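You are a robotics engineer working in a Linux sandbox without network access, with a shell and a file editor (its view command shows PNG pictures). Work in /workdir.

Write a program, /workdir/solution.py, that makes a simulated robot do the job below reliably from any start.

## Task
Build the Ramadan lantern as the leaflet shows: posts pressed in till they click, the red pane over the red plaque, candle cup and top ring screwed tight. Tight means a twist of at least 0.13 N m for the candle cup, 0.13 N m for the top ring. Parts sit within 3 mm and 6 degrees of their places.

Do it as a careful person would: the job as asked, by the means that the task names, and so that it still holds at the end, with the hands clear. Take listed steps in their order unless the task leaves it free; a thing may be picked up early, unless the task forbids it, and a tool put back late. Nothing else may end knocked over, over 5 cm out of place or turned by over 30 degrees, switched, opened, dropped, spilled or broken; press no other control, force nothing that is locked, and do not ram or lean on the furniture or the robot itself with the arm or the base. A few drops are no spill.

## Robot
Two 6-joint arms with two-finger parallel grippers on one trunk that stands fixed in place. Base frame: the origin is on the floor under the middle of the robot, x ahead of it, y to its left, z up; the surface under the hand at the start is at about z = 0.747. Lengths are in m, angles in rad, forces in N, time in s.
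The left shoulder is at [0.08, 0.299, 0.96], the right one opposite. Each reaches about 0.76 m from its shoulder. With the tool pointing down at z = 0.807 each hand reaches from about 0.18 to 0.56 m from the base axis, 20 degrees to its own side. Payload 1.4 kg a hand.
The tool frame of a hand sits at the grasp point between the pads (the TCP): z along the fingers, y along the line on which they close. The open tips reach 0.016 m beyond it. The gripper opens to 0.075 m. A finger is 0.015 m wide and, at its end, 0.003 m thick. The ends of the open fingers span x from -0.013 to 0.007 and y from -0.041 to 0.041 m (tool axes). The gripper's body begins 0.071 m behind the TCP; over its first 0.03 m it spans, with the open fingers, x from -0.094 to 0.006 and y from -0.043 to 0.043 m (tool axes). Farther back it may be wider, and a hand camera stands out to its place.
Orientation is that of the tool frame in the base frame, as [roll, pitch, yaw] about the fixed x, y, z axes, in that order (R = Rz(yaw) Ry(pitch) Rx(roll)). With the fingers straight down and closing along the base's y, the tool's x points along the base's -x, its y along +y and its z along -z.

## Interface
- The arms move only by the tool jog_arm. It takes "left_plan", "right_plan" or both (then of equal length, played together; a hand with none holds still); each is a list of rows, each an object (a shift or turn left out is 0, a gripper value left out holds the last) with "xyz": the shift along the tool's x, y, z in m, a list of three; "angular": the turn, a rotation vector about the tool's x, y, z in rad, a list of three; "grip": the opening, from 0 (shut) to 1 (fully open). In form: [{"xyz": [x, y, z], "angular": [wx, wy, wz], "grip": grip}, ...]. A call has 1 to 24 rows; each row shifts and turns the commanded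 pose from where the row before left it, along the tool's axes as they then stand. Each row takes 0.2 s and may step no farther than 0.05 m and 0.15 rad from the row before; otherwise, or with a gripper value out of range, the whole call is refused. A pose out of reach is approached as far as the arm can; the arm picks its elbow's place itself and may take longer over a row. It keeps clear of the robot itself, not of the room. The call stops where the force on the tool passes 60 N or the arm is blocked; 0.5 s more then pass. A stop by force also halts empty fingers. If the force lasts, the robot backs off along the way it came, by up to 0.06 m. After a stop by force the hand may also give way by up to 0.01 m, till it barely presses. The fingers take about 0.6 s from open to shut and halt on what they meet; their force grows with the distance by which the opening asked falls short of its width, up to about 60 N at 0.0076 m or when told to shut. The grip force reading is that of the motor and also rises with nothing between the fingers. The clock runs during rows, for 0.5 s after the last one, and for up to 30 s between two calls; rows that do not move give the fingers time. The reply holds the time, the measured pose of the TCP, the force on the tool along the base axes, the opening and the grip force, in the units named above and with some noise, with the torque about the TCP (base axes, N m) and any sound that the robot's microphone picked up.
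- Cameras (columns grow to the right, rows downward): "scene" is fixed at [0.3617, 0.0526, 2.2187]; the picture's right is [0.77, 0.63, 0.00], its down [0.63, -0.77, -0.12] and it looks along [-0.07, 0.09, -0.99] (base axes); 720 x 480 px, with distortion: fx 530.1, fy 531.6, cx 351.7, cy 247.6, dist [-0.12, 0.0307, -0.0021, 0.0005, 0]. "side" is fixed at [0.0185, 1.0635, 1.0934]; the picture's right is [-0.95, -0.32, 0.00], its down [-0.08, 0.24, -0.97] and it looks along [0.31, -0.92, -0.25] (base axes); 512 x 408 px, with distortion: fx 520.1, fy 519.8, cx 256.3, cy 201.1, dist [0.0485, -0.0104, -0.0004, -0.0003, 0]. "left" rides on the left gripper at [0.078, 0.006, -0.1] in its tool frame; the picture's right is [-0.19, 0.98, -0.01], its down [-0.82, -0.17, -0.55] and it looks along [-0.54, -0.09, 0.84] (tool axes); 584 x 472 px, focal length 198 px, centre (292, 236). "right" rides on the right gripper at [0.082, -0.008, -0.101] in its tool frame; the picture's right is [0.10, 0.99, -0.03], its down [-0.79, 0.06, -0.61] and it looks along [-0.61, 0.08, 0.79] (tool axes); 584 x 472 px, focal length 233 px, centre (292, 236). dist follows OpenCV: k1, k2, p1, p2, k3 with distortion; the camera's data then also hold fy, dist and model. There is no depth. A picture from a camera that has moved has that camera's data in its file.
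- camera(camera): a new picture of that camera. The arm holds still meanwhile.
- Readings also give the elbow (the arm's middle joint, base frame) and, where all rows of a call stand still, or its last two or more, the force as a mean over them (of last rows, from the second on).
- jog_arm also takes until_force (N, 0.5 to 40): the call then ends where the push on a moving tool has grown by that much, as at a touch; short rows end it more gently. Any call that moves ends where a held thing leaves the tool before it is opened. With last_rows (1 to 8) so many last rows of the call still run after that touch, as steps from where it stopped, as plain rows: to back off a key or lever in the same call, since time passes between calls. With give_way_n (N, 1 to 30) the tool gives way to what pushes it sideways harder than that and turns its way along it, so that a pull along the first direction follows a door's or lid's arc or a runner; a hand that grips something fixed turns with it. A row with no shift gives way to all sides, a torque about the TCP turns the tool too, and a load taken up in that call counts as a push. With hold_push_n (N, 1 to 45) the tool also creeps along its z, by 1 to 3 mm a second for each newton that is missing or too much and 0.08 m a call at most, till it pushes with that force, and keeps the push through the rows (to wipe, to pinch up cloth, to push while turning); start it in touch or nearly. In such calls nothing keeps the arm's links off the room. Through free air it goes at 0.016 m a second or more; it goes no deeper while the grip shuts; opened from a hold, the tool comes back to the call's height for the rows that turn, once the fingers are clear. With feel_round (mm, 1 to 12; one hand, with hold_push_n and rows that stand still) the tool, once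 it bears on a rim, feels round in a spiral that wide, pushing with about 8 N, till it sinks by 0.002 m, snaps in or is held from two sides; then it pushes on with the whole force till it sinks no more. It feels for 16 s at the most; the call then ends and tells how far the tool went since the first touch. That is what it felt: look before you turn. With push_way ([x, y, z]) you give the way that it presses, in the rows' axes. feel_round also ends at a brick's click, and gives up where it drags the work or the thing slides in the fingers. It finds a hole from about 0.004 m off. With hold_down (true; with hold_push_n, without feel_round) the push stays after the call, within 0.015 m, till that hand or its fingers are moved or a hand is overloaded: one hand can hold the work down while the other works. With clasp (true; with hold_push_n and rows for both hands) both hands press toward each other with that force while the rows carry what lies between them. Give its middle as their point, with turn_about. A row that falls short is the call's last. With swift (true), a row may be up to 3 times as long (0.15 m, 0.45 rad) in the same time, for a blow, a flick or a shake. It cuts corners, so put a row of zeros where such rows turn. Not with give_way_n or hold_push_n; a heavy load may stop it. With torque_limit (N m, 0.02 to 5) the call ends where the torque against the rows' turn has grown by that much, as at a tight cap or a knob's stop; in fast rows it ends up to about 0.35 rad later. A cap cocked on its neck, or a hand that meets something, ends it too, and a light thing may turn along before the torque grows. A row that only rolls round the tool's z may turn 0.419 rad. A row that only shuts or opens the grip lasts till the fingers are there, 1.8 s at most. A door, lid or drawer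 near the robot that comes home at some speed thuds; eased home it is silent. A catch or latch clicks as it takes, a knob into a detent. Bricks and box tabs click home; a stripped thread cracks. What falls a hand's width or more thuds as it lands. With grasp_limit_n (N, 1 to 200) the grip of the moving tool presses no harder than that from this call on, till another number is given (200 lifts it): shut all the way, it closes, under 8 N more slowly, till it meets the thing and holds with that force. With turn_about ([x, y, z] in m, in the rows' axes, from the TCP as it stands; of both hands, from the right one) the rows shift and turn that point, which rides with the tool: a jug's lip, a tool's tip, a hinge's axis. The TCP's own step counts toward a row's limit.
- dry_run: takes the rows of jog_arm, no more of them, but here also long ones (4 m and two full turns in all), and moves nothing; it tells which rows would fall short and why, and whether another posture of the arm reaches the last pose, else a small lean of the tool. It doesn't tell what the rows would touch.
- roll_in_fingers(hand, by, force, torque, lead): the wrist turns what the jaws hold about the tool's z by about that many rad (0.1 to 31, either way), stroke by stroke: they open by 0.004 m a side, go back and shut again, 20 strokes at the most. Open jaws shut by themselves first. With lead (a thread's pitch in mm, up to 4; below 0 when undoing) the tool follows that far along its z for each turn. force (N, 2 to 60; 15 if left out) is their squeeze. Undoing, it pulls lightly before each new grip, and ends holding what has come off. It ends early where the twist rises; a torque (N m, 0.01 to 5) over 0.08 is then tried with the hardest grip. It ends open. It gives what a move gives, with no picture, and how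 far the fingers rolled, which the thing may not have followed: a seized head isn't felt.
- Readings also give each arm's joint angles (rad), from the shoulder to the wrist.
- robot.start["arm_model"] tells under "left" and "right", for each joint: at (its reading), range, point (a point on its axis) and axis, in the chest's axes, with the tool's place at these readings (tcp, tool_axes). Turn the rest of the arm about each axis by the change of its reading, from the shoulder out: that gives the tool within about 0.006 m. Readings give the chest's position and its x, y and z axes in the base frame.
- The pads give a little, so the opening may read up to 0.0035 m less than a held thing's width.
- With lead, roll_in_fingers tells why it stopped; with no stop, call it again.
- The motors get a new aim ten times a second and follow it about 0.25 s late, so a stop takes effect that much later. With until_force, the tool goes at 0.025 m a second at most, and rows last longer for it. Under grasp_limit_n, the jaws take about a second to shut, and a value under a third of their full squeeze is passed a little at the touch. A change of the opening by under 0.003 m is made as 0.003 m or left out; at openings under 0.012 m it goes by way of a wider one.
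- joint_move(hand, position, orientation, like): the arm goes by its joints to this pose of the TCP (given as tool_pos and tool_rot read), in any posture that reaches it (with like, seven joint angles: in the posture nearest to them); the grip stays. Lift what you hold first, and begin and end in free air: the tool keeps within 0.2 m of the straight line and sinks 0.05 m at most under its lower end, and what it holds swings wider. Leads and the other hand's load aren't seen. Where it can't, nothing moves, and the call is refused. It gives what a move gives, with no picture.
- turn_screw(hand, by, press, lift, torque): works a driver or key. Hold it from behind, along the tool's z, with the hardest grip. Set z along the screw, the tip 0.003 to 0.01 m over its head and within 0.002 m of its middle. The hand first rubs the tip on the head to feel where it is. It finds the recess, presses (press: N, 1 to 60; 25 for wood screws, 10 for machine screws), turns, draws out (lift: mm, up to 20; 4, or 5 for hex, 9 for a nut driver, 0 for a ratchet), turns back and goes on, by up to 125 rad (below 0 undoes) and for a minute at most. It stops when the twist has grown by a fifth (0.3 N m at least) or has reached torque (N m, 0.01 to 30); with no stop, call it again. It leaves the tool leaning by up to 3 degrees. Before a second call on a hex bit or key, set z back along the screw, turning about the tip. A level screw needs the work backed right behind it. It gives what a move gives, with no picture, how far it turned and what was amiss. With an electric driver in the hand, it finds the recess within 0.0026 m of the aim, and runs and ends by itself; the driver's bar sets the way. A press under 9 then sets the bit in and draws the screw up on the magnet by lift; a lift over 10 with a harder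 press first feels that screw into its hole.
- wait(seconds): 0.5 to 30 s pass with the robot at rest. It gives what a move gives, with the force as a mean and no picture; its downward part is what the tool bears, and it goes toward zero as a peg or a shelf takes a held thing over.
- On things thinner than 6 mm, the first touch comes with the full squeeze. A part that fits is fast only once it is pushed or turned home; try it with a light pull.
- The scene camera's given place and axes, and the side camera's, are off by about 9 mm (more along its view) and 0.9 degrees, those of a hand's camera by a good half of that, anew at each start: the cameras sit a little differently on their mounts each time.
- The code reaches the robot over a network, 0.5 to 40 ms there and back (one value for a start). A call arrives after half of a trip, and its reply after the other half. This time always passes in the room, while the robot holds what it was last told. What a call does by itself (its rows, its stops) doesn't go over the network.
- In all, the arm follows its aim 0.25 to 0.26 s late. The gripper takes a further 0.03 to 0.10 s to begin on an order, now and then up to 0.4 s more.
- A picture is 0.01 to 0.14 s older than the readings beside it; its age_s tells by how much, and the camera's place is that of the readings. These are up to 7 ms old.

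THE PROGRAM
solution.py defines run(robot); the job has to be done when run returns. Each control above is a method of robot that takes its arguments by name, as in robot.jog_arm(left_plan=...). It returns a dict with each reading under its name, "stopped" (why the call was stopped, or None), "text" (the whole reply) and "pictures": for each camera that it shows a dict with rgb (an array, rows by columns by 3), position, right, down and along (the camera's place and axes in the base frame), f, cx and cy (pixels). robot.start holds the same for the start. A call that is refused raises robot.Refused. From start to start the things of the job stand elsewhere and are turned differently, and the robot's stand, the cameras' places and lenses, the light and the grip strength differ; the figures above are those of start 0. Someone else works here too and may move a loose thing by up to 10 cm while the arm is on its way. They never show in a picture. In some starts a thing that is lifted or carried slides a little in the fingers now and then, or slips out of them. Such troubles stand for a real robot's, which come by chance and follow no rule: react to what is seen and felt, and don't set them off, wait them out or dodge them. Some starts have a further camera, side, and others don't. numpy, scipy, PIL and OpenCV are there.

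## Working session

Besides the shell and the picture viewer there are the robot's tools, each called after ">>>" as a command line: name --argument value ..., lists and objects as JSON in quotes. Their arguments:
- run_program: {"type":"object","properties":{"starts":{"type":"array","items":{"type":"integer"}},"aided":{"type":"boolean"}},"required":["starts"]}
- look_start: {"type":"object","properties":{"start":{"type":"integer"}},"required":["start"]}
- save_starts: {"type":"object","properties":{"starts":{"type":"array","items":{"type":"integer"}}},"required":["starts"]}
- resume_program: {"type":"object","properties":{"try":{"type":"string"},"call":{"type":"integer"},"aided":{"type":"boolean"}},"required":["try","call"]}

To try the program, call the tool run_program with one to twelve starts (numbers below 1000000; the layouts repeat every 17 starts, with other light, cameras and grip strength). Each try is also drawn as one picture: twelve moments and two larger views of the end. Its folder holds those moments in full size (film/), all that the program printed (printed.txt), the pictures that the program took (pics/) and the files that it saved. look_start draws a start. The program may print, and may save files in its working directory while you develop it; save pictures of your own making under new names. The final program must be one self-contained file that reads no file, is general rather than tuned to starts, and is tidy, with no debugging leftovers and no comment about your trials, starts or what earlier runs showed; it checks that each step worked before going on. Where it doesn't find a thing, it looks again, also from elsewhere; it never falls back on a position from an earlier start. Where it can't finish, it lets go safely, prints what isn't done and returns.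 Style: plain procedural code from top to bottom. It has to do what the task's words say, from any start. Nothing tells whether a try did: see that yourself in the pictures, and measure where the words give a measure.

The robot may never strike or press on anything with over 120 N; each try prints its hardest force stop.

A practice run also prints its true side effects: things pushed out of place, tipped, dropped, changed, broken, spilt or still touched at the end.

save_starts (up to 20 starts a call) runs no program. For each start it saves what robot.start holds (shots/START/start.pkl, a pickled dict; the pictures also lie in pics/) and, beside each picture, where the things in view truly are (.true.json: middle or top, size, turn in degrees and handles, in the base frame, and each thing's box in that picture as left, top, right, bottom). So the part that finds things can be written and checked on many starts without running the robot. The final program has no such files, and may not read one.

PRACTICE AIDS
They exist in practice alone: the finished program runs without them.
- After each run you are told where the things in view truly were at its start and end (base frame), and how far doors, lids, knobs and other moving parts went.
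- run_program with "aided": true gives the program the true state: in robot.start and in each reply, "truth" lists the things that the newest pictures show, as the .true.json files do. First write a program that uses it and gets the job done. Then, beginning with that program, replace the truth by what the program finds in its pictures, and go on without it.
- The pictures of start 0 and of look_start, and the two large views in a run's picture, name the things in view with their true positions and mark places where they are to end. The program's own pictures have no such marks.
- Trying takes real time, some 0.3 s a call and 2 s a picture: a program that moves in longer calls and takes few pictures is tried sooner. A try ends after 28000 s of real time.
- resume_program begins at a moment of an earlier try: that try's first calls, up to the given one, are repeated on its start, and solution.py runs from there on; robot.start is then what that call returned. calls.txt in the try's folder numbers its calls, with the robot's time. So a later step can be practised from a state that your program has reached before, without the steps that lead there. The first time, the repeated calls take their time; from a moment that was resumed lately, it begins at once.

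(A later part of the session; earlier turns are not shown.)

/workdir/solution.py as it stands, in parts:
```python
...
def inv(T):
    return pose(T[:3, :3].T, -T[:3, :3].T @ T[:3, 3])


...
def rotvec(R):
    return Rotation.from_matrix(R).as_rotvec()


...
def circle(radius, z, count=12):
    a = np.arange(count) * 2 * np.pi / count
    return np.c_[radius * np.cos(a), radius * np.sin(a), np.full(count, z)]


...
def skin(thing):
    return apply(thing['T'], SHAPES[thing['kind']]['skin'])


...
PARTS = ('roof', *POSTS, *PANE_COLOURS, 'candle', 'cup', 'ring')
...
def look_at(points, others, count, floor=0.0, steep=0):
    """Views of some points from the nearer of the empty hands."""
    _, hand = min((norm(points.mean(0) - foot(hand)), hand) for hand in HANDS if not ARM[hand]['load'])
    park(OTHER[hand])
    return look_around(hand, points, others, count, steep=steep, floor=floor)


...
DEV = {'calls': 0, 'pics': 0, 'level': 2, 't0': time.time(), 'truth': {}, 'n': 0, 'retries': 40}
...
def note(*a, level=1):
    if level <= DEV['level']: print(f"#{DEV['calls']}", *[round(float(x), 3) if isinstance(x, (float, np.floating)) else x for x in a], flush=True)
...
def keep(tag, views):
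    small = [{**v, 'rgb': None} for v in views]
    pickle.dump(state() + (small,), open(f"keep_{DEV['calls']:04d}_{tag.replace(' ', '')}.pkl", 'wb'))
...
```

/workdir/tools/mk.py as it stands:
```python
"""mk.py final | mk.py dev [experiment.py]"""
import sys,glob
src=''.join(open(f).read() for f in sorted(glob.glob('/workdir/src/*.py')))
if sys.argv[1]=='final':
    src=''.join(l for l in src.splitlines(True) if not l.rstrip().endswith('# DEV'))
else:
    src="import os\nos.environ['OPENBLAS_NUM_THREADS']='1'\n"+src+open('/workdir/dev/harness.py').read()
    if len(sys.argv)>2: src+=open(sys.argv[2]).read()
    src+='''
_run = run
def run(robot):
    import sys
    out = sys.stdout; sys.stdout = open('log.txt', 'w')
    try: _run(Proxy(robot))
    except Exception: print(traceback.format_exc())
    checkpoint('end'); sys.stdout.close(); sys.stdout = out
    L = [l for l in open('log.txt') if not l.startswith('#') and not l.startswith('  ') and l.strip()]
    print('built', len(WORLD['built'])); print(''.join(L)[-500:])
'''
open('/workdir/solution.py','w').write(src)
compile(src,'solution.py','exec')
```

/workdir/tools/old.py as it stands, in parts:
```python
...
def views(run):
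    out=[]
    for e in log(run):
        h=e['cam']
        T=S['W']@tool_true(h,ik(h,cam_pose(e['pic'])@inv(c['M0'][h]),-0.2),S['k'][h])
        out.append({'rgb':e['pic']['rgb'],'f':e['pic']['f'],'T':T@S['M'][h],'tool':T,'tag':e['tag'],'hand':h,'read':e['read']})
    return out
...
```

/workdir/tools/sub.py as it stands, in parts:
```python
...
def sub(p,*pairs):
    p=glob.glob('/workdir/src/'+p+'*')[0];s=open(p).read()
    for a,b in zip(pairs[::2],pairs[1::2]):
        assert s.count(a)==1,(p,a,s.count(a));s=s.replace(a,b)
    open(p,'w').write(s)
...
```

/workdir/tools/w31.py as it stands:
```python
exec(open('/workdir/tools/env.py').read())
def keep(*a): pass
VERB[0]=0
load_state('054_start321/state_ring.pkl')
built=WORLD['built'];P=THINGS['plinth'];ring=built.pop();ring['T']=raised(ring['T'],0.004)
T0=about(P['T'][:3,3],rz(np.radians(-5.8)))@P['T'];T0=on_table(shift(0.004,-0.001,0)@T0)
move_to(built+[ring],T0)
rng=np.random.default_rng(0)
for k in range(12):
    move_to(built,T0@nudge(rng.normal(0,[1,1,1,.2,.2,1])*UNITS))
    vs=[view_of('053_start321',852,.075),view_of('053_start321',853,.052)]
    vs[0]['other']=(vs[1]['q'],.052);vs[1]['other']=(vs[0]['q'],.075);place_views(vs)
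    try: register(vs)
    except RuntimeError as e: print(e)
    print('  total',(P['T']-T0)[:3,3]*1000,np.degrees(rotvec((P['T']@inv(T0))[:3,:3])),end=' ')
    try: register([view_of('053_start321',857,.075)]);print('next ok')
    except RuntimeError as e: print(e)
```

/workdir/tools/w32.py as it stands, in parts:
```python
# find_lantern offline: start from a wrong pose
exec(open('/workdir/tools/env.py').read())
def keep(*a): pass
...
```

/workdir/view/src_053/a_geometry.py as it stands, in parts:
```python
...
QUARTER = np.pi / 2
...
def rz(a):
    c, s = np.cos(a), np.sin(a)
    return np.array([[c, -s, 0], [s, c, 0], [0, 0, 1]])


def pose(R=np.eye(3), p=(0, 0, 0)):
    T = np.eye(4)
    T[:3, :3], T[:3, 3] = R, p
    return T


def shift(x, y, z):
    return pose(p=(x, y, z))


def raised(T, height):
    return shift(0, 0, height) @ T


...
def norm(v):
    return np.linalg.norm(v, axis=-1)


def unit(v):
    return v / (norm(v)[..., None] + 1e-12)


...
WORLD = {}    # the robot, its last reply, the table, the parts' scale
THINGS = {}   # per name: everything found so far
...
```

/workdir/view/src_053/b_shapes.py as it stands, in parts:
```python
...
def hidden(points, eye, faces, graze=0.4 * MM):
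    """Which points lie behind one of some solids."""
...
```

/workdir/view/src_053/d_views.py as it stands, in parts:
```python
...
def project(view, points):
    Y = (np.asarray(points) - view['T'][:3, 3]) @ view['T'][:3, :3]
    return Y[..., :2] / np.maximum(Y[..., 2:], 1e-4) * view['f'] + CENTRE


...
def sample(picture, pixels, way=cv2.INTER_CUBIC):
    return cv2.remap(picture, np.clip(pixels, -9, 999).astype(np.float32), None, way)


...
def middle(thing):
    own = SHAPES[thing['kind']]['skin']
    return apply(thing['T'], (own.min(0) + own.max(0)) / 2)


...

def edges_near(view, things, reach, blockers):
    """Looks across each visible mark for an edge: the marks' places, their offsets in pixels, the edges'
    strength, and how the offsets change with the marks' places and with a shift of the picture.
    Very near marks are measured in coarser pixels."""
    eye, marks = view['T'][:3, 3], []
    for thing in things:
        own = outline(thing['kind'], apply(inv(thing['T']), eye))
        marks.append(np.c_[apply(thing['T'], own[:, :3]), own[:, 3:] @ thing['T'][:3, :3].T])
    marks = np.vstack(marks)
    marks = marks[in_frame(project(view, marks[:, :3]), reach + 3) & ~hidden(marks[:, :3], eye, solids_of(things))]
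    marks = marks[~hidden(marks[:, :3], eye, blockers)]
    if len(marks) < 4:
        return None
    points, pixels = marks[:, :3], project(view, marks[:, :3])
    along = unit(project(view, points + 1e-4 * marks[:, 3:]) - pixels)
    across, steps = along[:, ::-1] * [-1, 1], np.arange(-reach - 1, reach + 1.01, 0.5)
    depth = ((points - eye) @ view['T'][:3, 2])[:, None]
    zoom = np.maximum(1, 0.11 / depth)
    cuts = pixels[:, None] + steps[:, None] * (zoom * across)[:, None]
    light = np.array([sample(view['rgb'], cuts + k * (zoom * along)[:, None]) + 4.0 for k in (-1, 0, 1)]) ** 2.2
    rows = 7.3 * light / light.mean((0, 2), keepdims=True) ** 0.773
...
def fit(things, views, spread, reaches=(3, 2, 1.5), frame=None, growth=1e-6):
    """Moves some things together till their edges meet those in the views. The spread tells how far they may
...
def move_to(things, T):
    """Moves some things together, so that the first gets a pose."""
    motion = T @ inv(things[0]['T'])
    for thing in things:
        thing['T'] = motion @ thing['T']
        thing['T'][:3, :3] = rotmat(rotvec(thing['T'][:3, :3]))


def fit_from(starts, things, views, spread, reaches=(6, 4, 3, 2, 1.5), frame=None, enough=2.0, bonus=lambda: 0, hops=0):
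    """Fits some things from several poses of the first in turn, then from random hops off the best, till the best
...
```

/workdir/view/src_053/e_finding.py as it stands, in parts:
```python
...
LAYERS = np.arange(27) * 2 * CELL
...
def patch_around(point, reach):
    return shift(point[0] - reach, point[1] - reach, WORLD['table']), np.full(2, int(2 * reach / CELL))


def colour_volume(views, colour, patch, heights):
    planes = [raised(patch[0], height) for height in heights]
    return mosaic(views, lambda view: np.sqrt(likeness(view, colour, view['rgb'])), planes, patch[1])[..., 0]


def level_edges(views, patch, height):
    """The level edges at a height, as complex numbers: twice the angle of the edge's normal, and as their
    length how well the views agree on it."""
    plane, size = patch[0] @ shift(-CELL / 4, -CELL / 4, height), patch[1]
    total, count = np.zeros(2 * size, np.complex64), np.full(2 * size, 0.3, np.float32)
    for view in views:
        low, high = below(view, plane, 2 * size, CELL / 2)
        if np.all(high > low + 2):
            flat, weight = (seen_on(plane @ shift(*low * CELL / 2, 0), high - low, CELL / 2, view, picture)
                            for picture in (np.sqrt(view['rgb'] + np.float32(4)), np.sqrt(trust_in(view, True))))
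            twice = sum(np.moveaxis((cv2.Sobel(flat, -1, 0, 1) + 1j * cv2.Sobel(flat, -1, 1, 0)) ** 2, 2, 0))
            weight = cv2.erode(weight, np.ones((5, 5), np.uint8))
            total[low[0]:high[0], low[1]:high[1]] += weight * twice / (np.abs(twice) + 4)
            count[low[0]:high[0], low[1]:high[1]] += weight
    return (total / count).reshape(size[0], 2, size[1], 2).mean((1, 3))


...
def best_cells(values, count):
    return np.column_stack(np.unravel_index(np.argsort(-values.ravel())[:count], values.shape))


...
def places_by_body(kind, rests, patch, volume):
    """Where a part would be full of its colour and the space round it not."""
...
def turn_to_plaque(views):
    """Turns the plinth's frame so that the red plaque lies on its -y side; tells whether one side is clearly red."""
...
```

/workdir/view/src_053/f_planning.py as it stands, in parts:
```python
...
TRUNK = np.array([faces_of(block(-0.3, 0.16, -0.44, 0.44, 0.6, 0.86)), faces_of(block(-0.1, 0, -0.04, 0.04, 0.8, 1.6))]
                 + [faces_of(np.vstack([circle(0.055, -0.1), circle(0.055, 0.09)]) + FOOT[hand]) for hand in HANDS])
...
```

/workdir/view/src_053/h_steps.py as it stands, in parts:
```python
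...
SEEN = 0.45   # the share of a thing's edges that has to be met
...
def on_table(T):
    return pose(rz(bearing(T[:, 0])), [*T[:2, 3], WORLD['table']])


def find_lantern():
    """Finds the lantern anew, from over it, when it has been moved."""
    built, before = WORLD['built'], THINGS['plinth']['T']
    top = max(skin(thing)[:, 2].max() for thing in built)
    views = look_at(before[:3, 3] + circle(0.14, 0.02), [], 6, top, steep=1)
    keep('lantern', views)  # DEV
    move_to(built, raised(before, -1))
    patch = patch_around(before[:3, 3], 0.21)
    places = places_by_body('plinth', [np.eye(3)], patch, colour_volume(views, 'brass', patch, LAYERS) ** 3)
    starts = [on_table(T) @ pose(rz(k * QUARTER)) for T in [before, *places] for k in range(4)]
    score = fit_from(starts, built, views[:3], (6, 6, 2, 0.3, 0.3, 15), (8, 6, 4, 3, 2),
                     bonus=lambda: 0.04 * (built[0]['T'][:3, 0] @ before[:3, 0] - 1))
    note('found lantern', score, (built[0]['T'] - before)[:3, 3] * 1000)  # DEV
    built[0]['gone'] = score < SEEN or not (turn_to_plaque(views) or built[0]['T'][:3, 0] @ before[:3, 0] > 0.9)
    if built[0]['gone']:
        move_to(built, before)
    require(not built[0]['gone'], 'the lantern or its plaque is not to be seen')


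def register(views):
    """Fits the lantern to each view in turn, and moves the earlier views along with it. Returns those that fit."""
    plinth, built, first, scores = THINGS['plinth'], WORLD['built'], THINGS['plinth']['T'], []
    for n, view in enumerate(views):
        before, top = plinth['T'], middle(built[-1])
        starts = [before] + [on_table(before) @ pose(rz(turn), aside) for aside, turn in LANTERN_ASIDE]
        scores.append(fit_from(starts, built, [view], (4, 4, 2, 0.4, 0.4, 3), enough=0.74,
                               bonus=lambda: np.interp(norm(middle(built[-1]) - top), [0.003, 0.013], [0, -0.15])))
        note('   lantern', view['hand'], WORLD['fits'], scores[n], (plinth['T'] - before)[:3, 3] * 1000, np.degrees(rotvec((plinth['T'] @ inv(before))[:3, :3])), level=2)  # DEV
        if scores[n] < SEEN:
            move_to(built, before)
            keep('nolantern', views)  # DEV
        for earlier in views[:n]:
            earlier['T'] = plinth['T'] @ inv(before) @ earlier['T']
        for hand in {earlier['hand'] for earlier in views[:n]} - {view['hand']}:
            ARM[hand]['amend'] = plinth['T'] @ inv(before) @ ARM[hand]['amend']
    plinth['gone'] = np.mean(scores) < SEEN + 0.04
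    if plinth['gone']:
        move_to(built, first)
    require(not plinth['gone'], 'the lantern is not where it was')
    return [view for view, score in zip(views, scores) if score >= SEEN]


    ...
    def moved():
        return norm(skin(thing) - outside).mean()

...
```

View /workdir/view/w29.png

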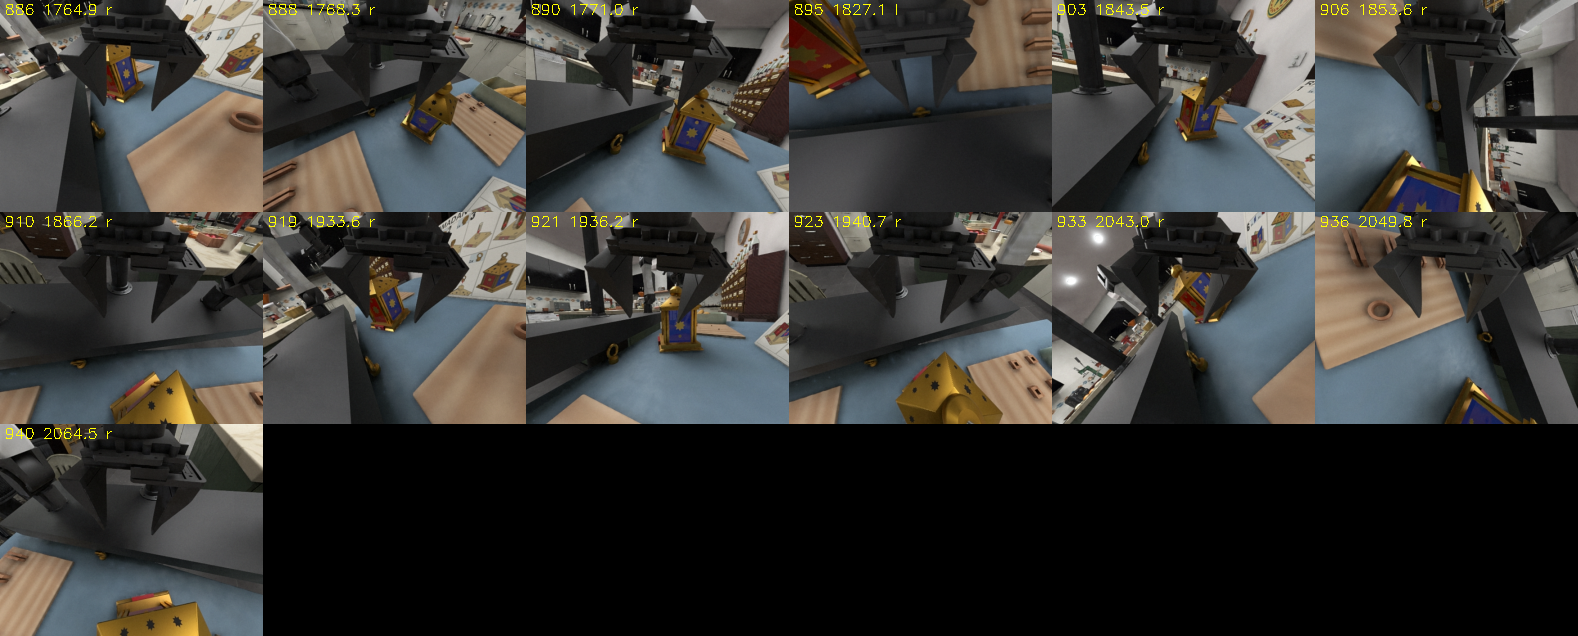

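```bash
cd /workdir && cat tools/sub.py && python3 - <<'EOF'
import sys
sys.path.insert(0,'/workdir/tools')
from sub import *
sub('d_','''def edges_near(view, things, reach, blockers):
    """Looks across each visible mark for an edge: the marks' places, their offsets in pixels, the edges'
    strength, and how the offsets change with the marks' places and with a shift of the picture.
    Very near marks are measured in coarser pixels."""
    eye, marks = view['T'][:3, 3], []
''','''def visible_marks(view, things, reach, blockers):
    """The marks on some things' edges that a view should show, each with its place and its direction."""
    eye, marks = view['T'][:3, 3], []
''','''    marks = marks[~hidden(marks[:, :3], eye, blockers)]
    if len(marks) < 4:
''','''    return marks[~hidden(marks[:, :3], eye, blockers)]


def edges_near(view, things, reach, blockers):
    """Looks across each visible mark for an edge: the marks' places, their offsets in pixels, the edges'
    strength, and how the offsets change with the marks' places and with a shift of the picture.
    Very near marks are measured in coarser pixels."""
    eye, marks = view['T'][:3, 3], visible_marks(view, things, reach, blockers)
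    if len(marks) < 4:
''')
sub('h_','''def find_lantern():
''','''def lantern_places(views):
    """The poses on the table, round its last one, in which the lantern's edges run best along those in some views."""
    built, before, grid = WORLD['built'], on_table(THINGS['plinth']['T']), np.arange(-33, 34) * 0.004
    asides, turns = np.array(list(product(grid, grid, [0]))), np.arange(-6, 6) * np.pi / 24
    scores = np.zeros((len(turns), len(asides)))
    for view in views:
        twice = doubled_slopes(np.sqrt(view['rgb'] + np.float32(4)))
        edges = cv2.GaussianBlur(np.dstack([twice.real, twice.imag]) / (np.abs(twice)[..., None] + 8), (0, 0), 1.5)
        for score, turn in zip(scores, turns):
            move_to(built, before @ pose(rz(turn)))
            marks = visible_marks(view, built, 0, WORLD['furniture'][:len(TRUNK)])
            marks = marks[::len(marks) // 250 + 1]
            along = unit(project(view, marks[:, :3] + 1e-4 * marks[:, 3:]) - project(view, marks[:, :3])) @ [1, -1j]
            if len(marks):
                met = sample(edges, project(view, marks[:, :3] + asides[:, None]), cv2.INTER_LINEAR) @ [1, 1j]
                score -= (met * along ** 2).real.mean(1)
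    peaks = scores * (scores == maximum_filter(scores.reshape(-1, len(grid), len(grid)), 5).reshape(scores.shape))
    return [shift(*asides[k]) @ before @ pose(rz(turns[n])) for n, k in best_cells(peaks, 4)]


def find_lantern():
''','''    move_to(built, raised(before, -1))
    patch = patch_around(before[:3, 3], 0.21)
    places = places_by_body('plinth', [np.eye(3)], patch, colour_volume(views, 'brass', patch, LAYERS) ** 3)
    starts = [on_table(T) @ pose(rz(k * QUARTER)) for T in [before, *places] for k in range(4)]
''','''    starts = [T @ pose(rz(k * QUARTER)) for T in [on_table(before), *lantern_places(views)] for k in range(4)]
''')
sub('e_','''def level_edges(views, patch, height):
''','''def doubled_slopes(picture):
    """A picture's gradients as complex numbers, squared so that both sides of an edge count alike."""
    return sum(np.moveaxis((cv2.Sobel(picture, -1, 1, 0) + 1j * cv2.Sobel(picture, -1, 0, 1)) ** 2, 2, 0))


def level_edges(views, patch, height):
''','''            twice = sum(np.moveaxis((cv2.Sobel(flat, -1, 0, 1) + 1j * cv2.Sobel(flat, -1, 1, 0)) ** 2, 2, 0))
            weight = cv2.erode(weight, np.ones((5, 5), np.uint8))
''','''            twice, weight = -doubled_slopes(flat).conj(), cv2.erode(weight, np.ones((5, 5), np.uint8))
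''')
EOF
sed -n 1,30p src/a_geometry.py
```

```text
import glob
def sub(p,*pairs):
    p=glob.glob('/workdir/src/'+p+'*')[0];s=open(p).read()
    for a,b in zip(pairs[::2],pairs[1::2]):
        assert s.count(a)==1,(p,a,s.count(a));s=s.replace(a,b)
    open(p,'w').write(s)
def redef(p,name,text):
    """replace a top-level function"""
    import re
    p=glob.glob('/workdir/src/'+p+'*')[0];s=open(p).read()
    m=re.search(r'^def '+name+r'\(.*?(?=\n\n\n|\n*\Z)',s,re.S|re.M);assert m,name
    s=s[:m.start()]+text.strip('\n')+s[m.end():] if text.strip() else s[:m.start()]+s[m.end()+3:]
    open(p,'w').write(s)
"""Builds the Ramadan lantern with two arms.

The arms first calibrate themselves from their own pictures. Every part is then found by its colour and shape,
looked at again just before it is taken, and measured in the hand by both cameras before it is put in.

Poses are 4 x 4 matrices, mostly called T; postures are six joint angles, mostly called q. The records are dicts:
  a thing   has a name, a kind and a pose; 'gone' if it isn't surely there. Once taken, it has its pose in the tool
            ('hold'), the jaws' width on it, and 'fast' if it has clicked home or is on its thread.
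  a view    is a hand camera's picture with the camera's pose, and the other arm's solids ('hands').
  an option is a grasp: the tool's pose in the thing's frame ('at'), the hold it leads to, the jaws' opening
            and width, and its cost.
  a room    is what to keep clear of: convex solids, given by their faces, and points on the things' skins.
"""
from functools import cache
from itertools import islice, permutations, product, zip_longest

import cv2
import numpy as np
from scipy.ndimage import maximum_filter1d
from scipy.spatial import ConvexHull
from scipy.spatial.transform import Rotation

# ---------------------------------------------------------------- geometry

MM = 0.001
UP = np.array([0.0, 0.0, 1.0])
QUARTER = np.pi / 2


def rx(a):
```

```bash
cd /workdir && python3 - <<'EOF'
import sys
sys.path.insert(0,'/workdir/tools')
from sub import *
sub('a_','from scipy.ndimage import maximum_filter1d','from scipy.ndimage import maximum_filter, maximum_filter1d')
sub('h_','''    """Fits the lantern to each view in turn, and moves the earlier views along with it. Returns those that fit."""
    plinth, built, first, scores = THINGS['plinth'], WORLD['built'], THINGS['plinth']['T'], []
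''','''    """Fits the lantern to each view in turn, and moves the earlier views along with it. Returns those that fit.
    A shift or a turn has to fit clearly better than none: a close view may show only the round dome."""
    plinth, built, first, scores = THINGS['plinth'], WORLD['built'], THINGS['plinth']['T'], []

    def bonus():
        return (np.interp(norm(middle(built[-1]) - top), [0.003, 0.013], [0, -0.15])
                + np.interp(norm((plinth['T'] - before)[:3, 0]), [0.03, 0.12], [0, -0.05]))

''','''        scores.append(fit_from(starts, built, [view], (4, 4, 2, 0.4, 0.4, 3), enough=0.74,
                               bonus=lambda: np.interp(norm(middle(built[-1]) - top), [0.003, 0.013], [0, -0.15])))
''','''        scores.append(fit_from(starts, built, [view], (4, 4, 2, 0.4, 0.4, 3), enough=0.74, bonus=bonus))
''')
EOF
(python3 tools/w32.py 0 & python3 tools/w32.py 1; wait); python3 tools/w31.py
```

```text
321 [862] 1 13 ['ok', 'ok', 'ok', 'ok', 'ok', 'ok'] 8.4s
321 [864, 866] 2 13 ['ok', 'ok', 'ok', 'ok', 'ok', 'ok'] 16.0s
321 [868] 1 13 ['ok', 'ok', 'ok', 'ok', 'ok', 'ok'] 7.8s
321 [870] 1 13 ['ok', 'ok', 'ok', 'ok', 'ok', 'ok'] 8.5s
321 [872] 1 13 ['ok', 'ok', 'ok', 'ok', 'ok', 'ok'] 8.3s
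321 [874] 1 13 ['ok', 'ok', 'ok', 'ok', '--', 'ok'] 8.2s
321 [882] 1 13 ['--', 'ok', '--', '--', '--', '--'] 7.3s
321 [876, 878, 880] 3 13 ['ok', 'ok', 'ok', 'ok', 'ok', 'ok'] 24.2s
031_start40/keep_0303 6 2 ['WRONG(29,15)', 'WRONG(29,15)', 'WRONG(29,15)', 'WRONG(29,15)', 'WRONG(29,15)', 'WRONG(29,15)'] 15.5s
035_start39/keep_0874 6 12 ['ok', 'ok', '--', '--', 'ok', '--'] 25.9s
044_start199/keep_0202 6 2 ['ok', 'ok', 'ok', 'ok', 'ok', 'ok'] 15.9s
035_start39/keep_0988 6 12 ['ok', 'ok', 'ok', 'ok', 'ok', 'ok'] 27.3s
Still running in the background as job /tmp/bash_jobs.1000/0066df271e22 (pid 21981).
```

```bash
tail -14 /tmp/bash_jobs.1000/0066df271e22/stdout; cat /tmp/bash_jobs.1000/0066df271e22/stderr
```

```text
035_start39/keep_0988 6 12 ['ok', 'ok', 'ok', 'ok', 'ok', 'ok'] 27.3s
052_start306/keep_0993 6 13 ['--', 'WRONG(9,10)', 'WRONG(9,10)', 'WRONG(9,10)', '--', 'WRONG(9,10)'] 32.8s
  total [-1.84 -2.93  1.93] [ 0.2   0.02 -0.37] next ok
  total [1.23 3.81 4.6 ] [-0.07  0.17 -0.07] next ok
  total [-1.7  -3.06  2.02] [ 0.17 -0.03 -0.43] next ok
  total [-1.83 -2.91  1.94] [ 0.2   0.02 -0.34] next ok
  total [-1.82 -2.94  1.94] [ 0.2   0.01 -0.37] next ok
  total [-1.82 -2.94  1.94] [ 0.2   0.01 -0.37] next ok
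  total [-0.42 -5.29  1.94] [-0.38 -0.42 -0.04] next ok
  total [-1.84 -3.    1.93] [ 0.19  0.02 -0.33] next ok
  total [-1.82 -3.    1.95] [ 0.18  0.01 -0.35] next ok
  total [-0.91 -4.83  1.89] [-0.17 -0.26 -0.36] next ok
  total [-0.03 -5.75  1.75] [-0.32 -0.53  0.09] next ok
  total [-1.82 -2.97  1.94] [ 0.19  0.01 -0.31] next ok
```

```bash
cd /workdir && python3 - <<'EOF'
import sys
sys.path.insert(0,'/workdir/tools')
from sub import *
sub('h_','''    """Finds the lantern anew, from over it, when it has been moved."""
''','''    """Finds the lantern anew, from over it, when it has been moved. Once the red pane is in, its sides are alike."""
''','''    built[0]['gone'] = score < SEEN or not (turn_to_plaque(views) or built[0]['T'][:3, 0] @ before[:3, 0] > 0.9)
''','''    faced = any(thing['name'] == 'red' for thing in built) or turn_to_plaque(views)
    built[0]['gone'] = score < SEEN or not (faced or built[0]['T'][:3, 0] @ before[:3, 0] > 0.9)
''')
EOF
cat dev/z16.py | head -40; cat dev/harness.py | head -90
```

```text
def quick(robot):
    import glob
    lens = inv(pose(Rotation.from_euler('xyz', robot.start['left_tool_rot']).as_matrix(), robot.start['left_tool_pos'])) @ lens_pose(robot.start['pictures']['left'])
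    def gap(f):
        arm = pickle.load(open(f, 'rb'))[1]
        return np.abs(arm['left']['bracket'] - lens).max() + abs(arm['left']['f'] - robot.start['pictures']['left']['f']) / 1e4
    path = min(glob.glob('/workdir/runs/04[234]_*/state_survey.pkl'), key=gap)
    restore(robot, path[len('/workdir/runs/'):]); DEV['calls'] = 0; note(path, gap(path))
    WORLD['reply'] = robot.start
    for hand in HANDS: ARM[hand].update(aim=posture(hand), goal=tool(hand))
    for hand in HANDS: drive(hand, [PARKED[hand]])


_jog = jog
def jog(hand, rows, **options):
    if DEV.get('drop') is not None and ARM[hand]['load']:
        if len(rows) > DEV['drop']:
            n, load, DEV['drop'], ARM[hand]['load'] = DEV['drop'], ARM[hand]['load'], None, None
            _jog(hand, rows[:n] + [{**rows[n], 'grip': 0.17}] + rows[n + 1:n + 3])
            load['T'] = tool(hand) @ load['hold']
            load['T'] = raised(load['T'], WORLD['table'] - skin(load)[:, 2].min())
            q = ARM[hand]['aim']
            _jog(hand, rows[n + 3:] or [STILL])
            raise RuntimeError('dropped on purpose')
        DEV['drop'] -= len(rows)
    _jog(hand, rows, **options)


def run(robot):
    quick(robot); add_rails()
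    spot, rng = building_spot(), np.random.default_rng(int(ARM['left']['f'] * 100) + 1)
    def carry(name, seats):
        for _ in range(4):
            if not holder():
                pick_up(name, seats)
            if not regrip(seats): break
        hand = holder(); thing = THINGS[name]; park(OTHER[hand])
        cost, T = place_option('pane', hand, thing['hold'], seats, room_for(hand))


import os, pickle, time, traceback
np.set_printoptions(precision=2, suppress=True, linewidth=220)
cv2.setNumThreads(1)
DEV = {'calls': 0, 'pics': 0, 'level': 2, 't0': time.time(), 'truth': {}, 'n': 0, 'retries': 40}
def short(n): return n.replace('lantern ', '').replace(' glass pane', '').replace('corner ', '').replace('candle cup', 'cup').replace('top ', '')
def note(*a, level=1):
    if level <= DEV['level']: print(f"#{DEV['calls']}", *[round(float(x), 3) if isinstance(x, (float, np.floating)) else x for x in a], flush=True)
class Proxy:
    def __init__(self, robot): self.robot = robot; self.start = robot.start; self.Refused = robot.Refused
    def __getattr__(self, name):
        def call(**kw):
            r = getattr(self.robot, name)(**kw); DEV['calls'] += 1; DEV['pics'] += name == 'camera'
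            if name == 'camera' and r.get('truth'): DEV['truth'] = r['truth']
            extra = {k: v for k, v in r.items() if not k.startswith(('left_', 'right_', 'chest')) and 'allow a turn' not in k and k not in ('text', 'pictures', 'truth', 'time', 'arm_model') and v is not None}
            if extra and name != 'camera': note('   >>', str(extra)[:400])
            return r
        return call
def tell(*names):
    note('   TRUE', [(short(t['name']), t['centre'], t.get('yaw'), t.get('tilt')) for t in DEV['truth'] if short(t['name']) in names])
def state():
    return (DEV['calls'], ARM, {k: v for k, v in WORLD.items() if k != 'robot'} | {'reply': {k: v for k, v in WORLD['reply'].items() if k != 'pictures'}}, THINGS)
def checkpoint(tag, extra=None):
    DEV['n'] = DEV['n'] + 1 if tag.startswith('trouble') else DEV['n'] if tag.startswith('over') else 0
    if DEV['n'] > DEV['retries']: raise KeyError('too many troubles')
    pickle.dump(state() + (extra,), open(f"state_{tag.replace(' ', '')}.pkl", 'wb'))
    note(f"== {tag}: sim {WORLD['reply']['time']:.0f}s real {time.time() - DEV['t0']:.0f}s cpu {time.process_time():.0f}s pics {DEV['pics']}")
def keep(tag, views):
    small = [{**v, 'rgb': None} for v in views]
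    pickle.dump(state() + (small,), open(f"keep_{DEV['calls']:04d}_{tag.replace(' ', '')}.pkl", 'wb'))
_look = look
def look(hand):
    v = _look(hand); v['pic'] = DEV['pics'] - 1; return v
def restore(robot, path):
    DEV['calls'], arm, world, things, extra = pickle.load(open('/workdir/runs/' + path, 'rb'))
    ARM.update(arm); WORLD.update(world, robot=robot); THINGS.update(things); make_shapes(WORLD['mm'] / MM)
    [a.setdefault('amend', np.eye(4)) for a in ARM.values()]; WORLD.setdefault('missed', []); WORLD.setdefault('troubles', 0)
    return extra
def brief(hand, *tag):
    r = WORLD['reply']
    note(*tag, 'F', np.array(r.get(hand + '_mean force', r[hand + '_force'])), 'M', r[hand + '_wrist_torque'], 'w', r[hand + '_width'])
```

```bash
cd /workdir && cat > dev/z17.py <<'EOF'


_checkpoint = checkpoint
def checkpoint(tag, extra=None):
    _checkpoint(tag, extra)
    if tag in PARTS and len(WORLD['built']) in (3, 5, 7, 8, 10, 11, 12, 13):
        built = WORLD['built']; T0 = built[0]['T']; rng = np.random.default_rng(DEV['calls'])
        a, far, turn = rng.uniform([0, 0.02, -0.7], [6.28, 0.1, 0.7])
        _look_at = globals()['look_at']
        try:
            views = look_at(T0[:3, 3] + circle(0.14, 0.02), [], 6, max(skin(t)[:, 2].max() for t in built), steep=1)
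            globals()['look_at'] = lambda *a, **k: views
            keep('lanterntrue', views)
            move_to(built, shift(far * np.cos(a), far * np.sin(a), 0) @ T0 @ pose(rz(turn)))
            find_lantern()
            note('REFIND', len(built), len(views), far, turn, (built[0]['T'] - T0)[:3, 3] * 1000, np.degrees(rotvec((built[0]['T'] @ inv(T0))[:3, :3])))
        except RuntimeError as e:
            note('REFIND', len(built), 'FAILED', far, turn, e)
        globals()['look_at'] = _look_at
        move_to(built, T0); built[0]['gone'] = False
EOF
python3 tools/mk.py dev dev/z17.py && tail -5 solution.py
```

```text
    try: _run(Proxy(robot))
    except Exception: print(traceback.format_exc())
    checkpoint('end'); sys.stdout.close(); sys.stdout = out
    L = [l for l in open('log.txt') if not l.startswith('#') and not l.startswith('  ') and l.strip()]
    print('built', len(WORLD['built'])); print(''.join(L)[-500:])
```

>>> run_program --starts '[328,329,330,331]'

```text
start 328: the program ran to its end; ended at 2032 s after 1097 calls; force stops 0; side effects: none; picture: runs/055_start328/film.png
truly, at the start (base frame, m): lantern plinth middle [0.462, 0.002, 0.762], turned -92.0 degrees; lantern candle middle [0.463, -0.397, 0.788], turned -21.0 degrees; red glass pane middle [0.38, -0.416, 0.809], turned 91.0 degrees; yellow glass pane middle [0.253, -0.432, 0.809], turned 79.0 degrees; green glass pane middle [0.305, -0.416, 0.809], turned 80.0 degrees; blue glass pane middle [0.324, -0.414, 0.809], turned 81.0 degrees; lantern roof middle [0.261, -0.235, 0.797], turned -20.0 degrees; candle cup middle [0.517, 0.268, 0.774], turned -108.0 degrees; corner post middle [0.345, 0.398, 0.815], turned 87.0 degrees; corner post middle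 [0.316, 0.331, 0.816], turned -97.0 degrees; corner post middle [0.39, 0.388, 0.816], turned -97.0 degrees; corner post middle [0.381, 0.323, 0.816], turned -97.0 degrees; top ring middle [0.401, 0.257, 0.766], turned -13.0 degrees; small yellow t-shirt middle [0.454, 0.548, 0.784], its own corners (two of the hem, then the upper outer ends) [[0.527, 0.489, 0.753], [0.351, 0.485, 0.756], [0.386, 0.55, 0.752], [0.475, 0.549, 0.752]], the middle of its top edge [0.391, 0.572, 0.753], 18% lying open; washing tub middle [0.461, 0.538, 0.788], turned -5.0 degrees; post board middle [0.415, 0.29, 0.759], turned -97.0 degrees
truly, at the end (base frame, m): lantern plinth middle [0.308, 0.058, 0.762], turned -162.0 degrees; lantern candle middle [0.308, 0.057, 0.81], turned 98.0 degrees; red glass pane middle [0.296, 0.095, 0.818], turned -162.0 degrees; yellow glass pane middle [0.271, 0.046, 0.818], turned -72.0 degrees; green glass pane middle [0.321, 0.02, 0.818], turned -162.0 degrees; blue glass pane middle [0.345, 0.07, 0.818], turned -72.0 degrees; lantern roof middle [0.308, 0.057, 0.903], turned -73.0 degrees; candle cup middle [0.308, 0.057, 0.782], turned 46.0 degrees; corner post middle [0.357, 0.032, 0.814], turned 18.0 degrees; corner post middle [0.283, 0.008, 0.814], turned 108.0 degrees; corner post middle [0.333, 0.107, 0.814], turned -162.0 degrees; corner post middle [0.258, 0.083, 0.814], turned 108.0 degrees; top ring middle [0.308, 0.057, 0.957], turned -61.0 degrees; pane board middle [0.336, -0.371, 0.762], turned -88.0 degrees; small yellow t-shirt middle [0.454, 0.548, 0.784], its own corners (two of the hem, then the upper outer ends) [[0.527, 0.489, 0.753], [0.351, 0.485, 0.756], [0.386, 0.55, 0.752], [0.475, 0.549, 0.752]], the middle of its top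 edge [0.391, 0.572, 0.753], 18% lying open; washing tub middle [0.461, 0.538, 0.788], turned -5.0 degrees
built 13
The lantern is built.

start 329: the program ran to its end; ended at 1931 s after 1066 calls; force stops 0; side effects: none; picture: runs/055_start329/film.png
truly, at the start (base frame, m): lantern plinth middle [0.337, 0.392, 0.767], turned -168.0 degrees; lantern candle middle [0.546, 0.251, 0.796], turned -120.0 degrees; red glass pane middle [0.601, 0.07, 0.82], turned -61.0 degrees; green glass pane middle [0.546, 0.057, 0.82], turned 130.0 degrees; blue glass pane middle [0.521, 0.013, 0.82], turned 130.0 degrees; yellow glass pane middle [0.654, 0.11, 0.82], turned -50.0 degrees; lantern roof middle [0.468, 0.19, 0.809], turned -65.0 degrees; candle cup middle [0.23, 0.605, 0.78], turned -101.0 degrees; corner post middle [0.02, 0.623, 0.826], turned 127.0 degrees; corner post middle [0.048, 0.582, 0.827], turned 131.0 degrees; corner post middle [0.036, 0.671, 0.826], turned 140.0 degrees; corner post middle [0.103, 0.629, 0.827], turned 131.0 degrees; top ring middle [0.15, 0.641, 0.772], turned -90.0 degrees; post board middle [0.155, 0.633, 0.764], turned -49.0 degrees; small yellow t-shirt middle [-0.029, 0.838, 0.788], its own corners (two of the hem, then the upper outer ends) [[0.064, 0.853, 0.757], [-0.051, 0.719, 0.76], [-0.076, 0.789, 0.756], [-0.016, 0.855, 0.756]], the middle of its top edge [-0.089, 0.807, 0.757], 18% lying open; pane board middle [0.572, 0.135, 0.768], turned -50.0 degrees
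truly, at the end (base frame, m): lantern plinth middle [0.359, 0.464, 0.767], turned 176.0 degrees; lantern candle middle [0.359, 0.463, 0.821], turned -141.0 degrees; red glass pane middle [0.362, 0.506, 0.829], turned -4.0 degrees; green glass pane middle [0.315, 0.466, 0.829], turned -94.0 degrees; blue glass pane middle [0.356, 0.42, 0.829], turned 176.0 degrees; yellow glass pane middle [0.402, 0.46, 0.829], turned 86.0 degrees; lantern roof middle [0.358, 0.463, 0.923], turned -4.0 degrees; candle cup middle [0.359, 0.463, 0.79], turned -124.0 degrees; corner post middle [0.405, 0.503, 0.824], turned 87.0 degrees; corner post middle [0.399, 0.417, 0.824], turned -4.0 degrees; corner post middle [0.318, 0.509, 0.824], turned -4.0 degrees; corner post middle [0.313, 0.423, 0.824], turned -4.0 degrees; top ring middle [0.358, 0.463, 0.983], turned 76.0 degrees; post board middle [0.155, 0.633, 0.764], turned -49.0 degrees; lantern leaflet middle [0.58, 0.557, 0.884], turned -47.0 degrees
built 13
Trouble: the red has slid in the jaws.
Trouble: the ring isn't in the jaws.
The lantern is built.

start 330: the program ran to its end; ended at 2478 s after 1262 calls; force stops 0; side effects: none; picture: runs/055_start330/film.png
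truly, at the start (base frame, m): lantern plinth middle [0.505, 0.128, 0.762], turned 114.0 degrees; lantern candle middle [0.56, -0.177, 0.791], turned 135.0 degrees; red glass pane middle [0.392, -0.316, 0.815], turned 91.0 degrees; green glass pane middle [0.452, -0.315, 0.815], turned -89.0 degrees; blue glass pane middle [0.492, -0.328, 0.815], turned -80.0 degrees; yellow glass pane middle [0.332, -0.317, 0.815], turned 91.0 degrees; lantern roof middle [0.316, -0.148, 0.801], turned 3.0 degrees; candle cup middle [0.596, 0.354, 0.775], turned -152.0 degrees; corner post middle [0.356, 0.452, 0.821], turned 102.0 degrees; corner post middle [0.364, 0.403, 0.822], turned 2.0 degrees; corner post middle [0.439, 0.472, 0.822], turned 3.0 degrees; corner post middle [0.432, 0.374, 0.821], turned 84.0 degrees; top ring middle [0.53, 0.46, 0.767], turned -114.0 degrees; post board middle [0.476, 0.367, 0.759], turned -93.0 degrees; pane board middle [0.448, -0.253, 0.763], turned -89.0 degrees
truly, at the end (base frame, m): lantern plinth middle [0.341, 0.067, 0.762], turned 93.0 degrees; lantern candle middle [0.34, 0.067, 0.816], turned 159.0 degrees; red glass pane middle [0.383, 0.07, 0.824], turned -87.0 degrees; green glass pane middle [0.338, 0.11, 0.824], turned -177.0 degrees; blue glass pane middle [0.296, 0.065, 0.824], turned 93.0 degrees; yellow glass pane middle [0.342, 0.025, 0.824], turned -177.0 degrees; lantern roof middle [0.34, 0.067, 0.918], turned -87.0 degrees; candle cup middle [0.34, 0.067, 0.785], turned 0.0 degrees; corner post middle [0.385, 0.026, 0.819], turned 93.0 degrees; corner post middle [0.381, 0.113, 0.819], turned 93.0 degrees; corner post middle [0.294, 0.108, 0.819], turned 3.0 degrees; corner post middle [0.299, 0.022, 0.819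], turned 3.0 degrees; top ring middle [0.34, 0.067, 0.977], turned -26.0 degrees; small yellow t-shirt middle [0.495, 0.652, 0.783], its own corners (two of the hem, then the upper outer ends) [[0.572, 0.596, 0.752], [0.395, 0.584, 0.755], [0.428, 0.651, 0.751], [0.517, 0.654, 0.751]], the middle of its top edge [0.431, 0.672, 0.752], 18% lying open; washing tub middle [0.502, 0.642, 0.786], turned -2.0 degrees; pane board middle [0.448, -0.253, 0.763], turned -89.0 degrees
built 13
Trouble: no good grip on the ring is found.
The lantern is built.

start 331: the program ran to its end; ended at 2342 s after 1045 calls; force stops 0; side effects: none; picture: runs/055_start331/film.png
truly, at the start (base frame, m): lantern plinth middle [0.355, 0.358, 0.774], turned -66.0 degrees; lantern candle middle [0.622, 0.246, 0.803], turned 60.0 degrees; red glass pane middle [0.583, 0.042, 0.826], turned -54.0 degrees; green glass pane middle [0.638, 0.086, 0.826], turned 120.0 degrees; blue glass pane middle [0.548, 0.029, 0.826], turned 124.0 degrees; yellow glass pane middle [0.51, 0.018, 0.826], turned -40.0 degrees; lantern roof middle [0.466, 0.154, 0.816], turned 10.0 degrees; candle cup middle [0.206, 0.512, 0.787], turned -168.0 degrees; corner post middle [0.002, 0.623, 0.834], turned 131.0 degrees; corner post middle [0.078, 0.57, 0.833], turned 136.0 degrees; corner post middle [0.073, 0.656, 0.833], turned 121.0 degrees; corner post middle [0.104, 0.616, 0.834], turned -49.0 degrees; top ring middle [0.124, 0.784, 0.769], turned 111.0 degrees; post board middle [0.156, 0.62, 0.771], turned -49.0 degrees; small yellow t-shirt middle [-0.035, 0.83, 0.795], its own corners (two of the hem, then the upper outer ends) [[0.059, 0.845, 0.764], [-0.056, 0.71, 0.767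], [-0.081, 0.781, 0.763], [-0.021, 0.847, 0.763]], the middle of its top edge [-0.094, 0.798, 0.764], 18% lying open; washing tub middle [-0.022, 0.828, 0.799], turned 43.0 degrees
truly, at the end (base frame, m): lantern plinth middle [0.369, 0.451, 0.774], turned -118.0 degrees; lantern candle middle [0.37, 0.45, 0.828], turned 124.0 degrees; red glass pane middle [0.332, 0.471, 0.836], turned 62.0 degrees; green glass pane middle [0.35, 0.412, 0.836], turned 152.0 degrees; blue glass pane middle [0.408, 0.43, 0.836], turned -118.0 degrees; yellow glass pane middle [0.39, 0.489, 0.836], turned -28.0 degrees; lantern roof middle [0.37, 0.45, 0.93], turned 152.0 degrees; candle cup middle [0.37, 0.45, 0.797], turned 171.0 degrees; corner post middle [0.311, 0.432, 0.831], turned 62.0 degrees; corner post middle [0.352, 0.509, 0.831], turned 152.0 degrees; corner post middle [0.387, 0.392, 0.831], turned 153.0 degrees; corner post middle [0.428, 0.468, 0.831], turned -118.0 degrees; top ring middle [0.12, 0.816, 0.766], turned 49.0 degrees; post board middle [0.156, 0.621, 0.771], turned -50.0 degrees; lantern leaflet middle [0.557, 0.571, 0.891], turned -47.0 degrees
built 12
ger there.
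Trouble: the ring isn't in the jaws.
Trouble: no hand can take the ring.
Trouble: no hand can take the ring.
Trouble: no hand can take the ring.
Trouble: no hand can take the ring.
Trouble: no hand can take the ring.
Trouble: no hand can take the ring.
Trouble: no hand can take the ring.
Trouble: no hand can take the ring.
Trouble: no hand can take the ring.
Trouble: no hand can take the ring.
Trouble: no hand can take the ring.
Trouble: no hand can take the ring.
Not done: the ring.
```

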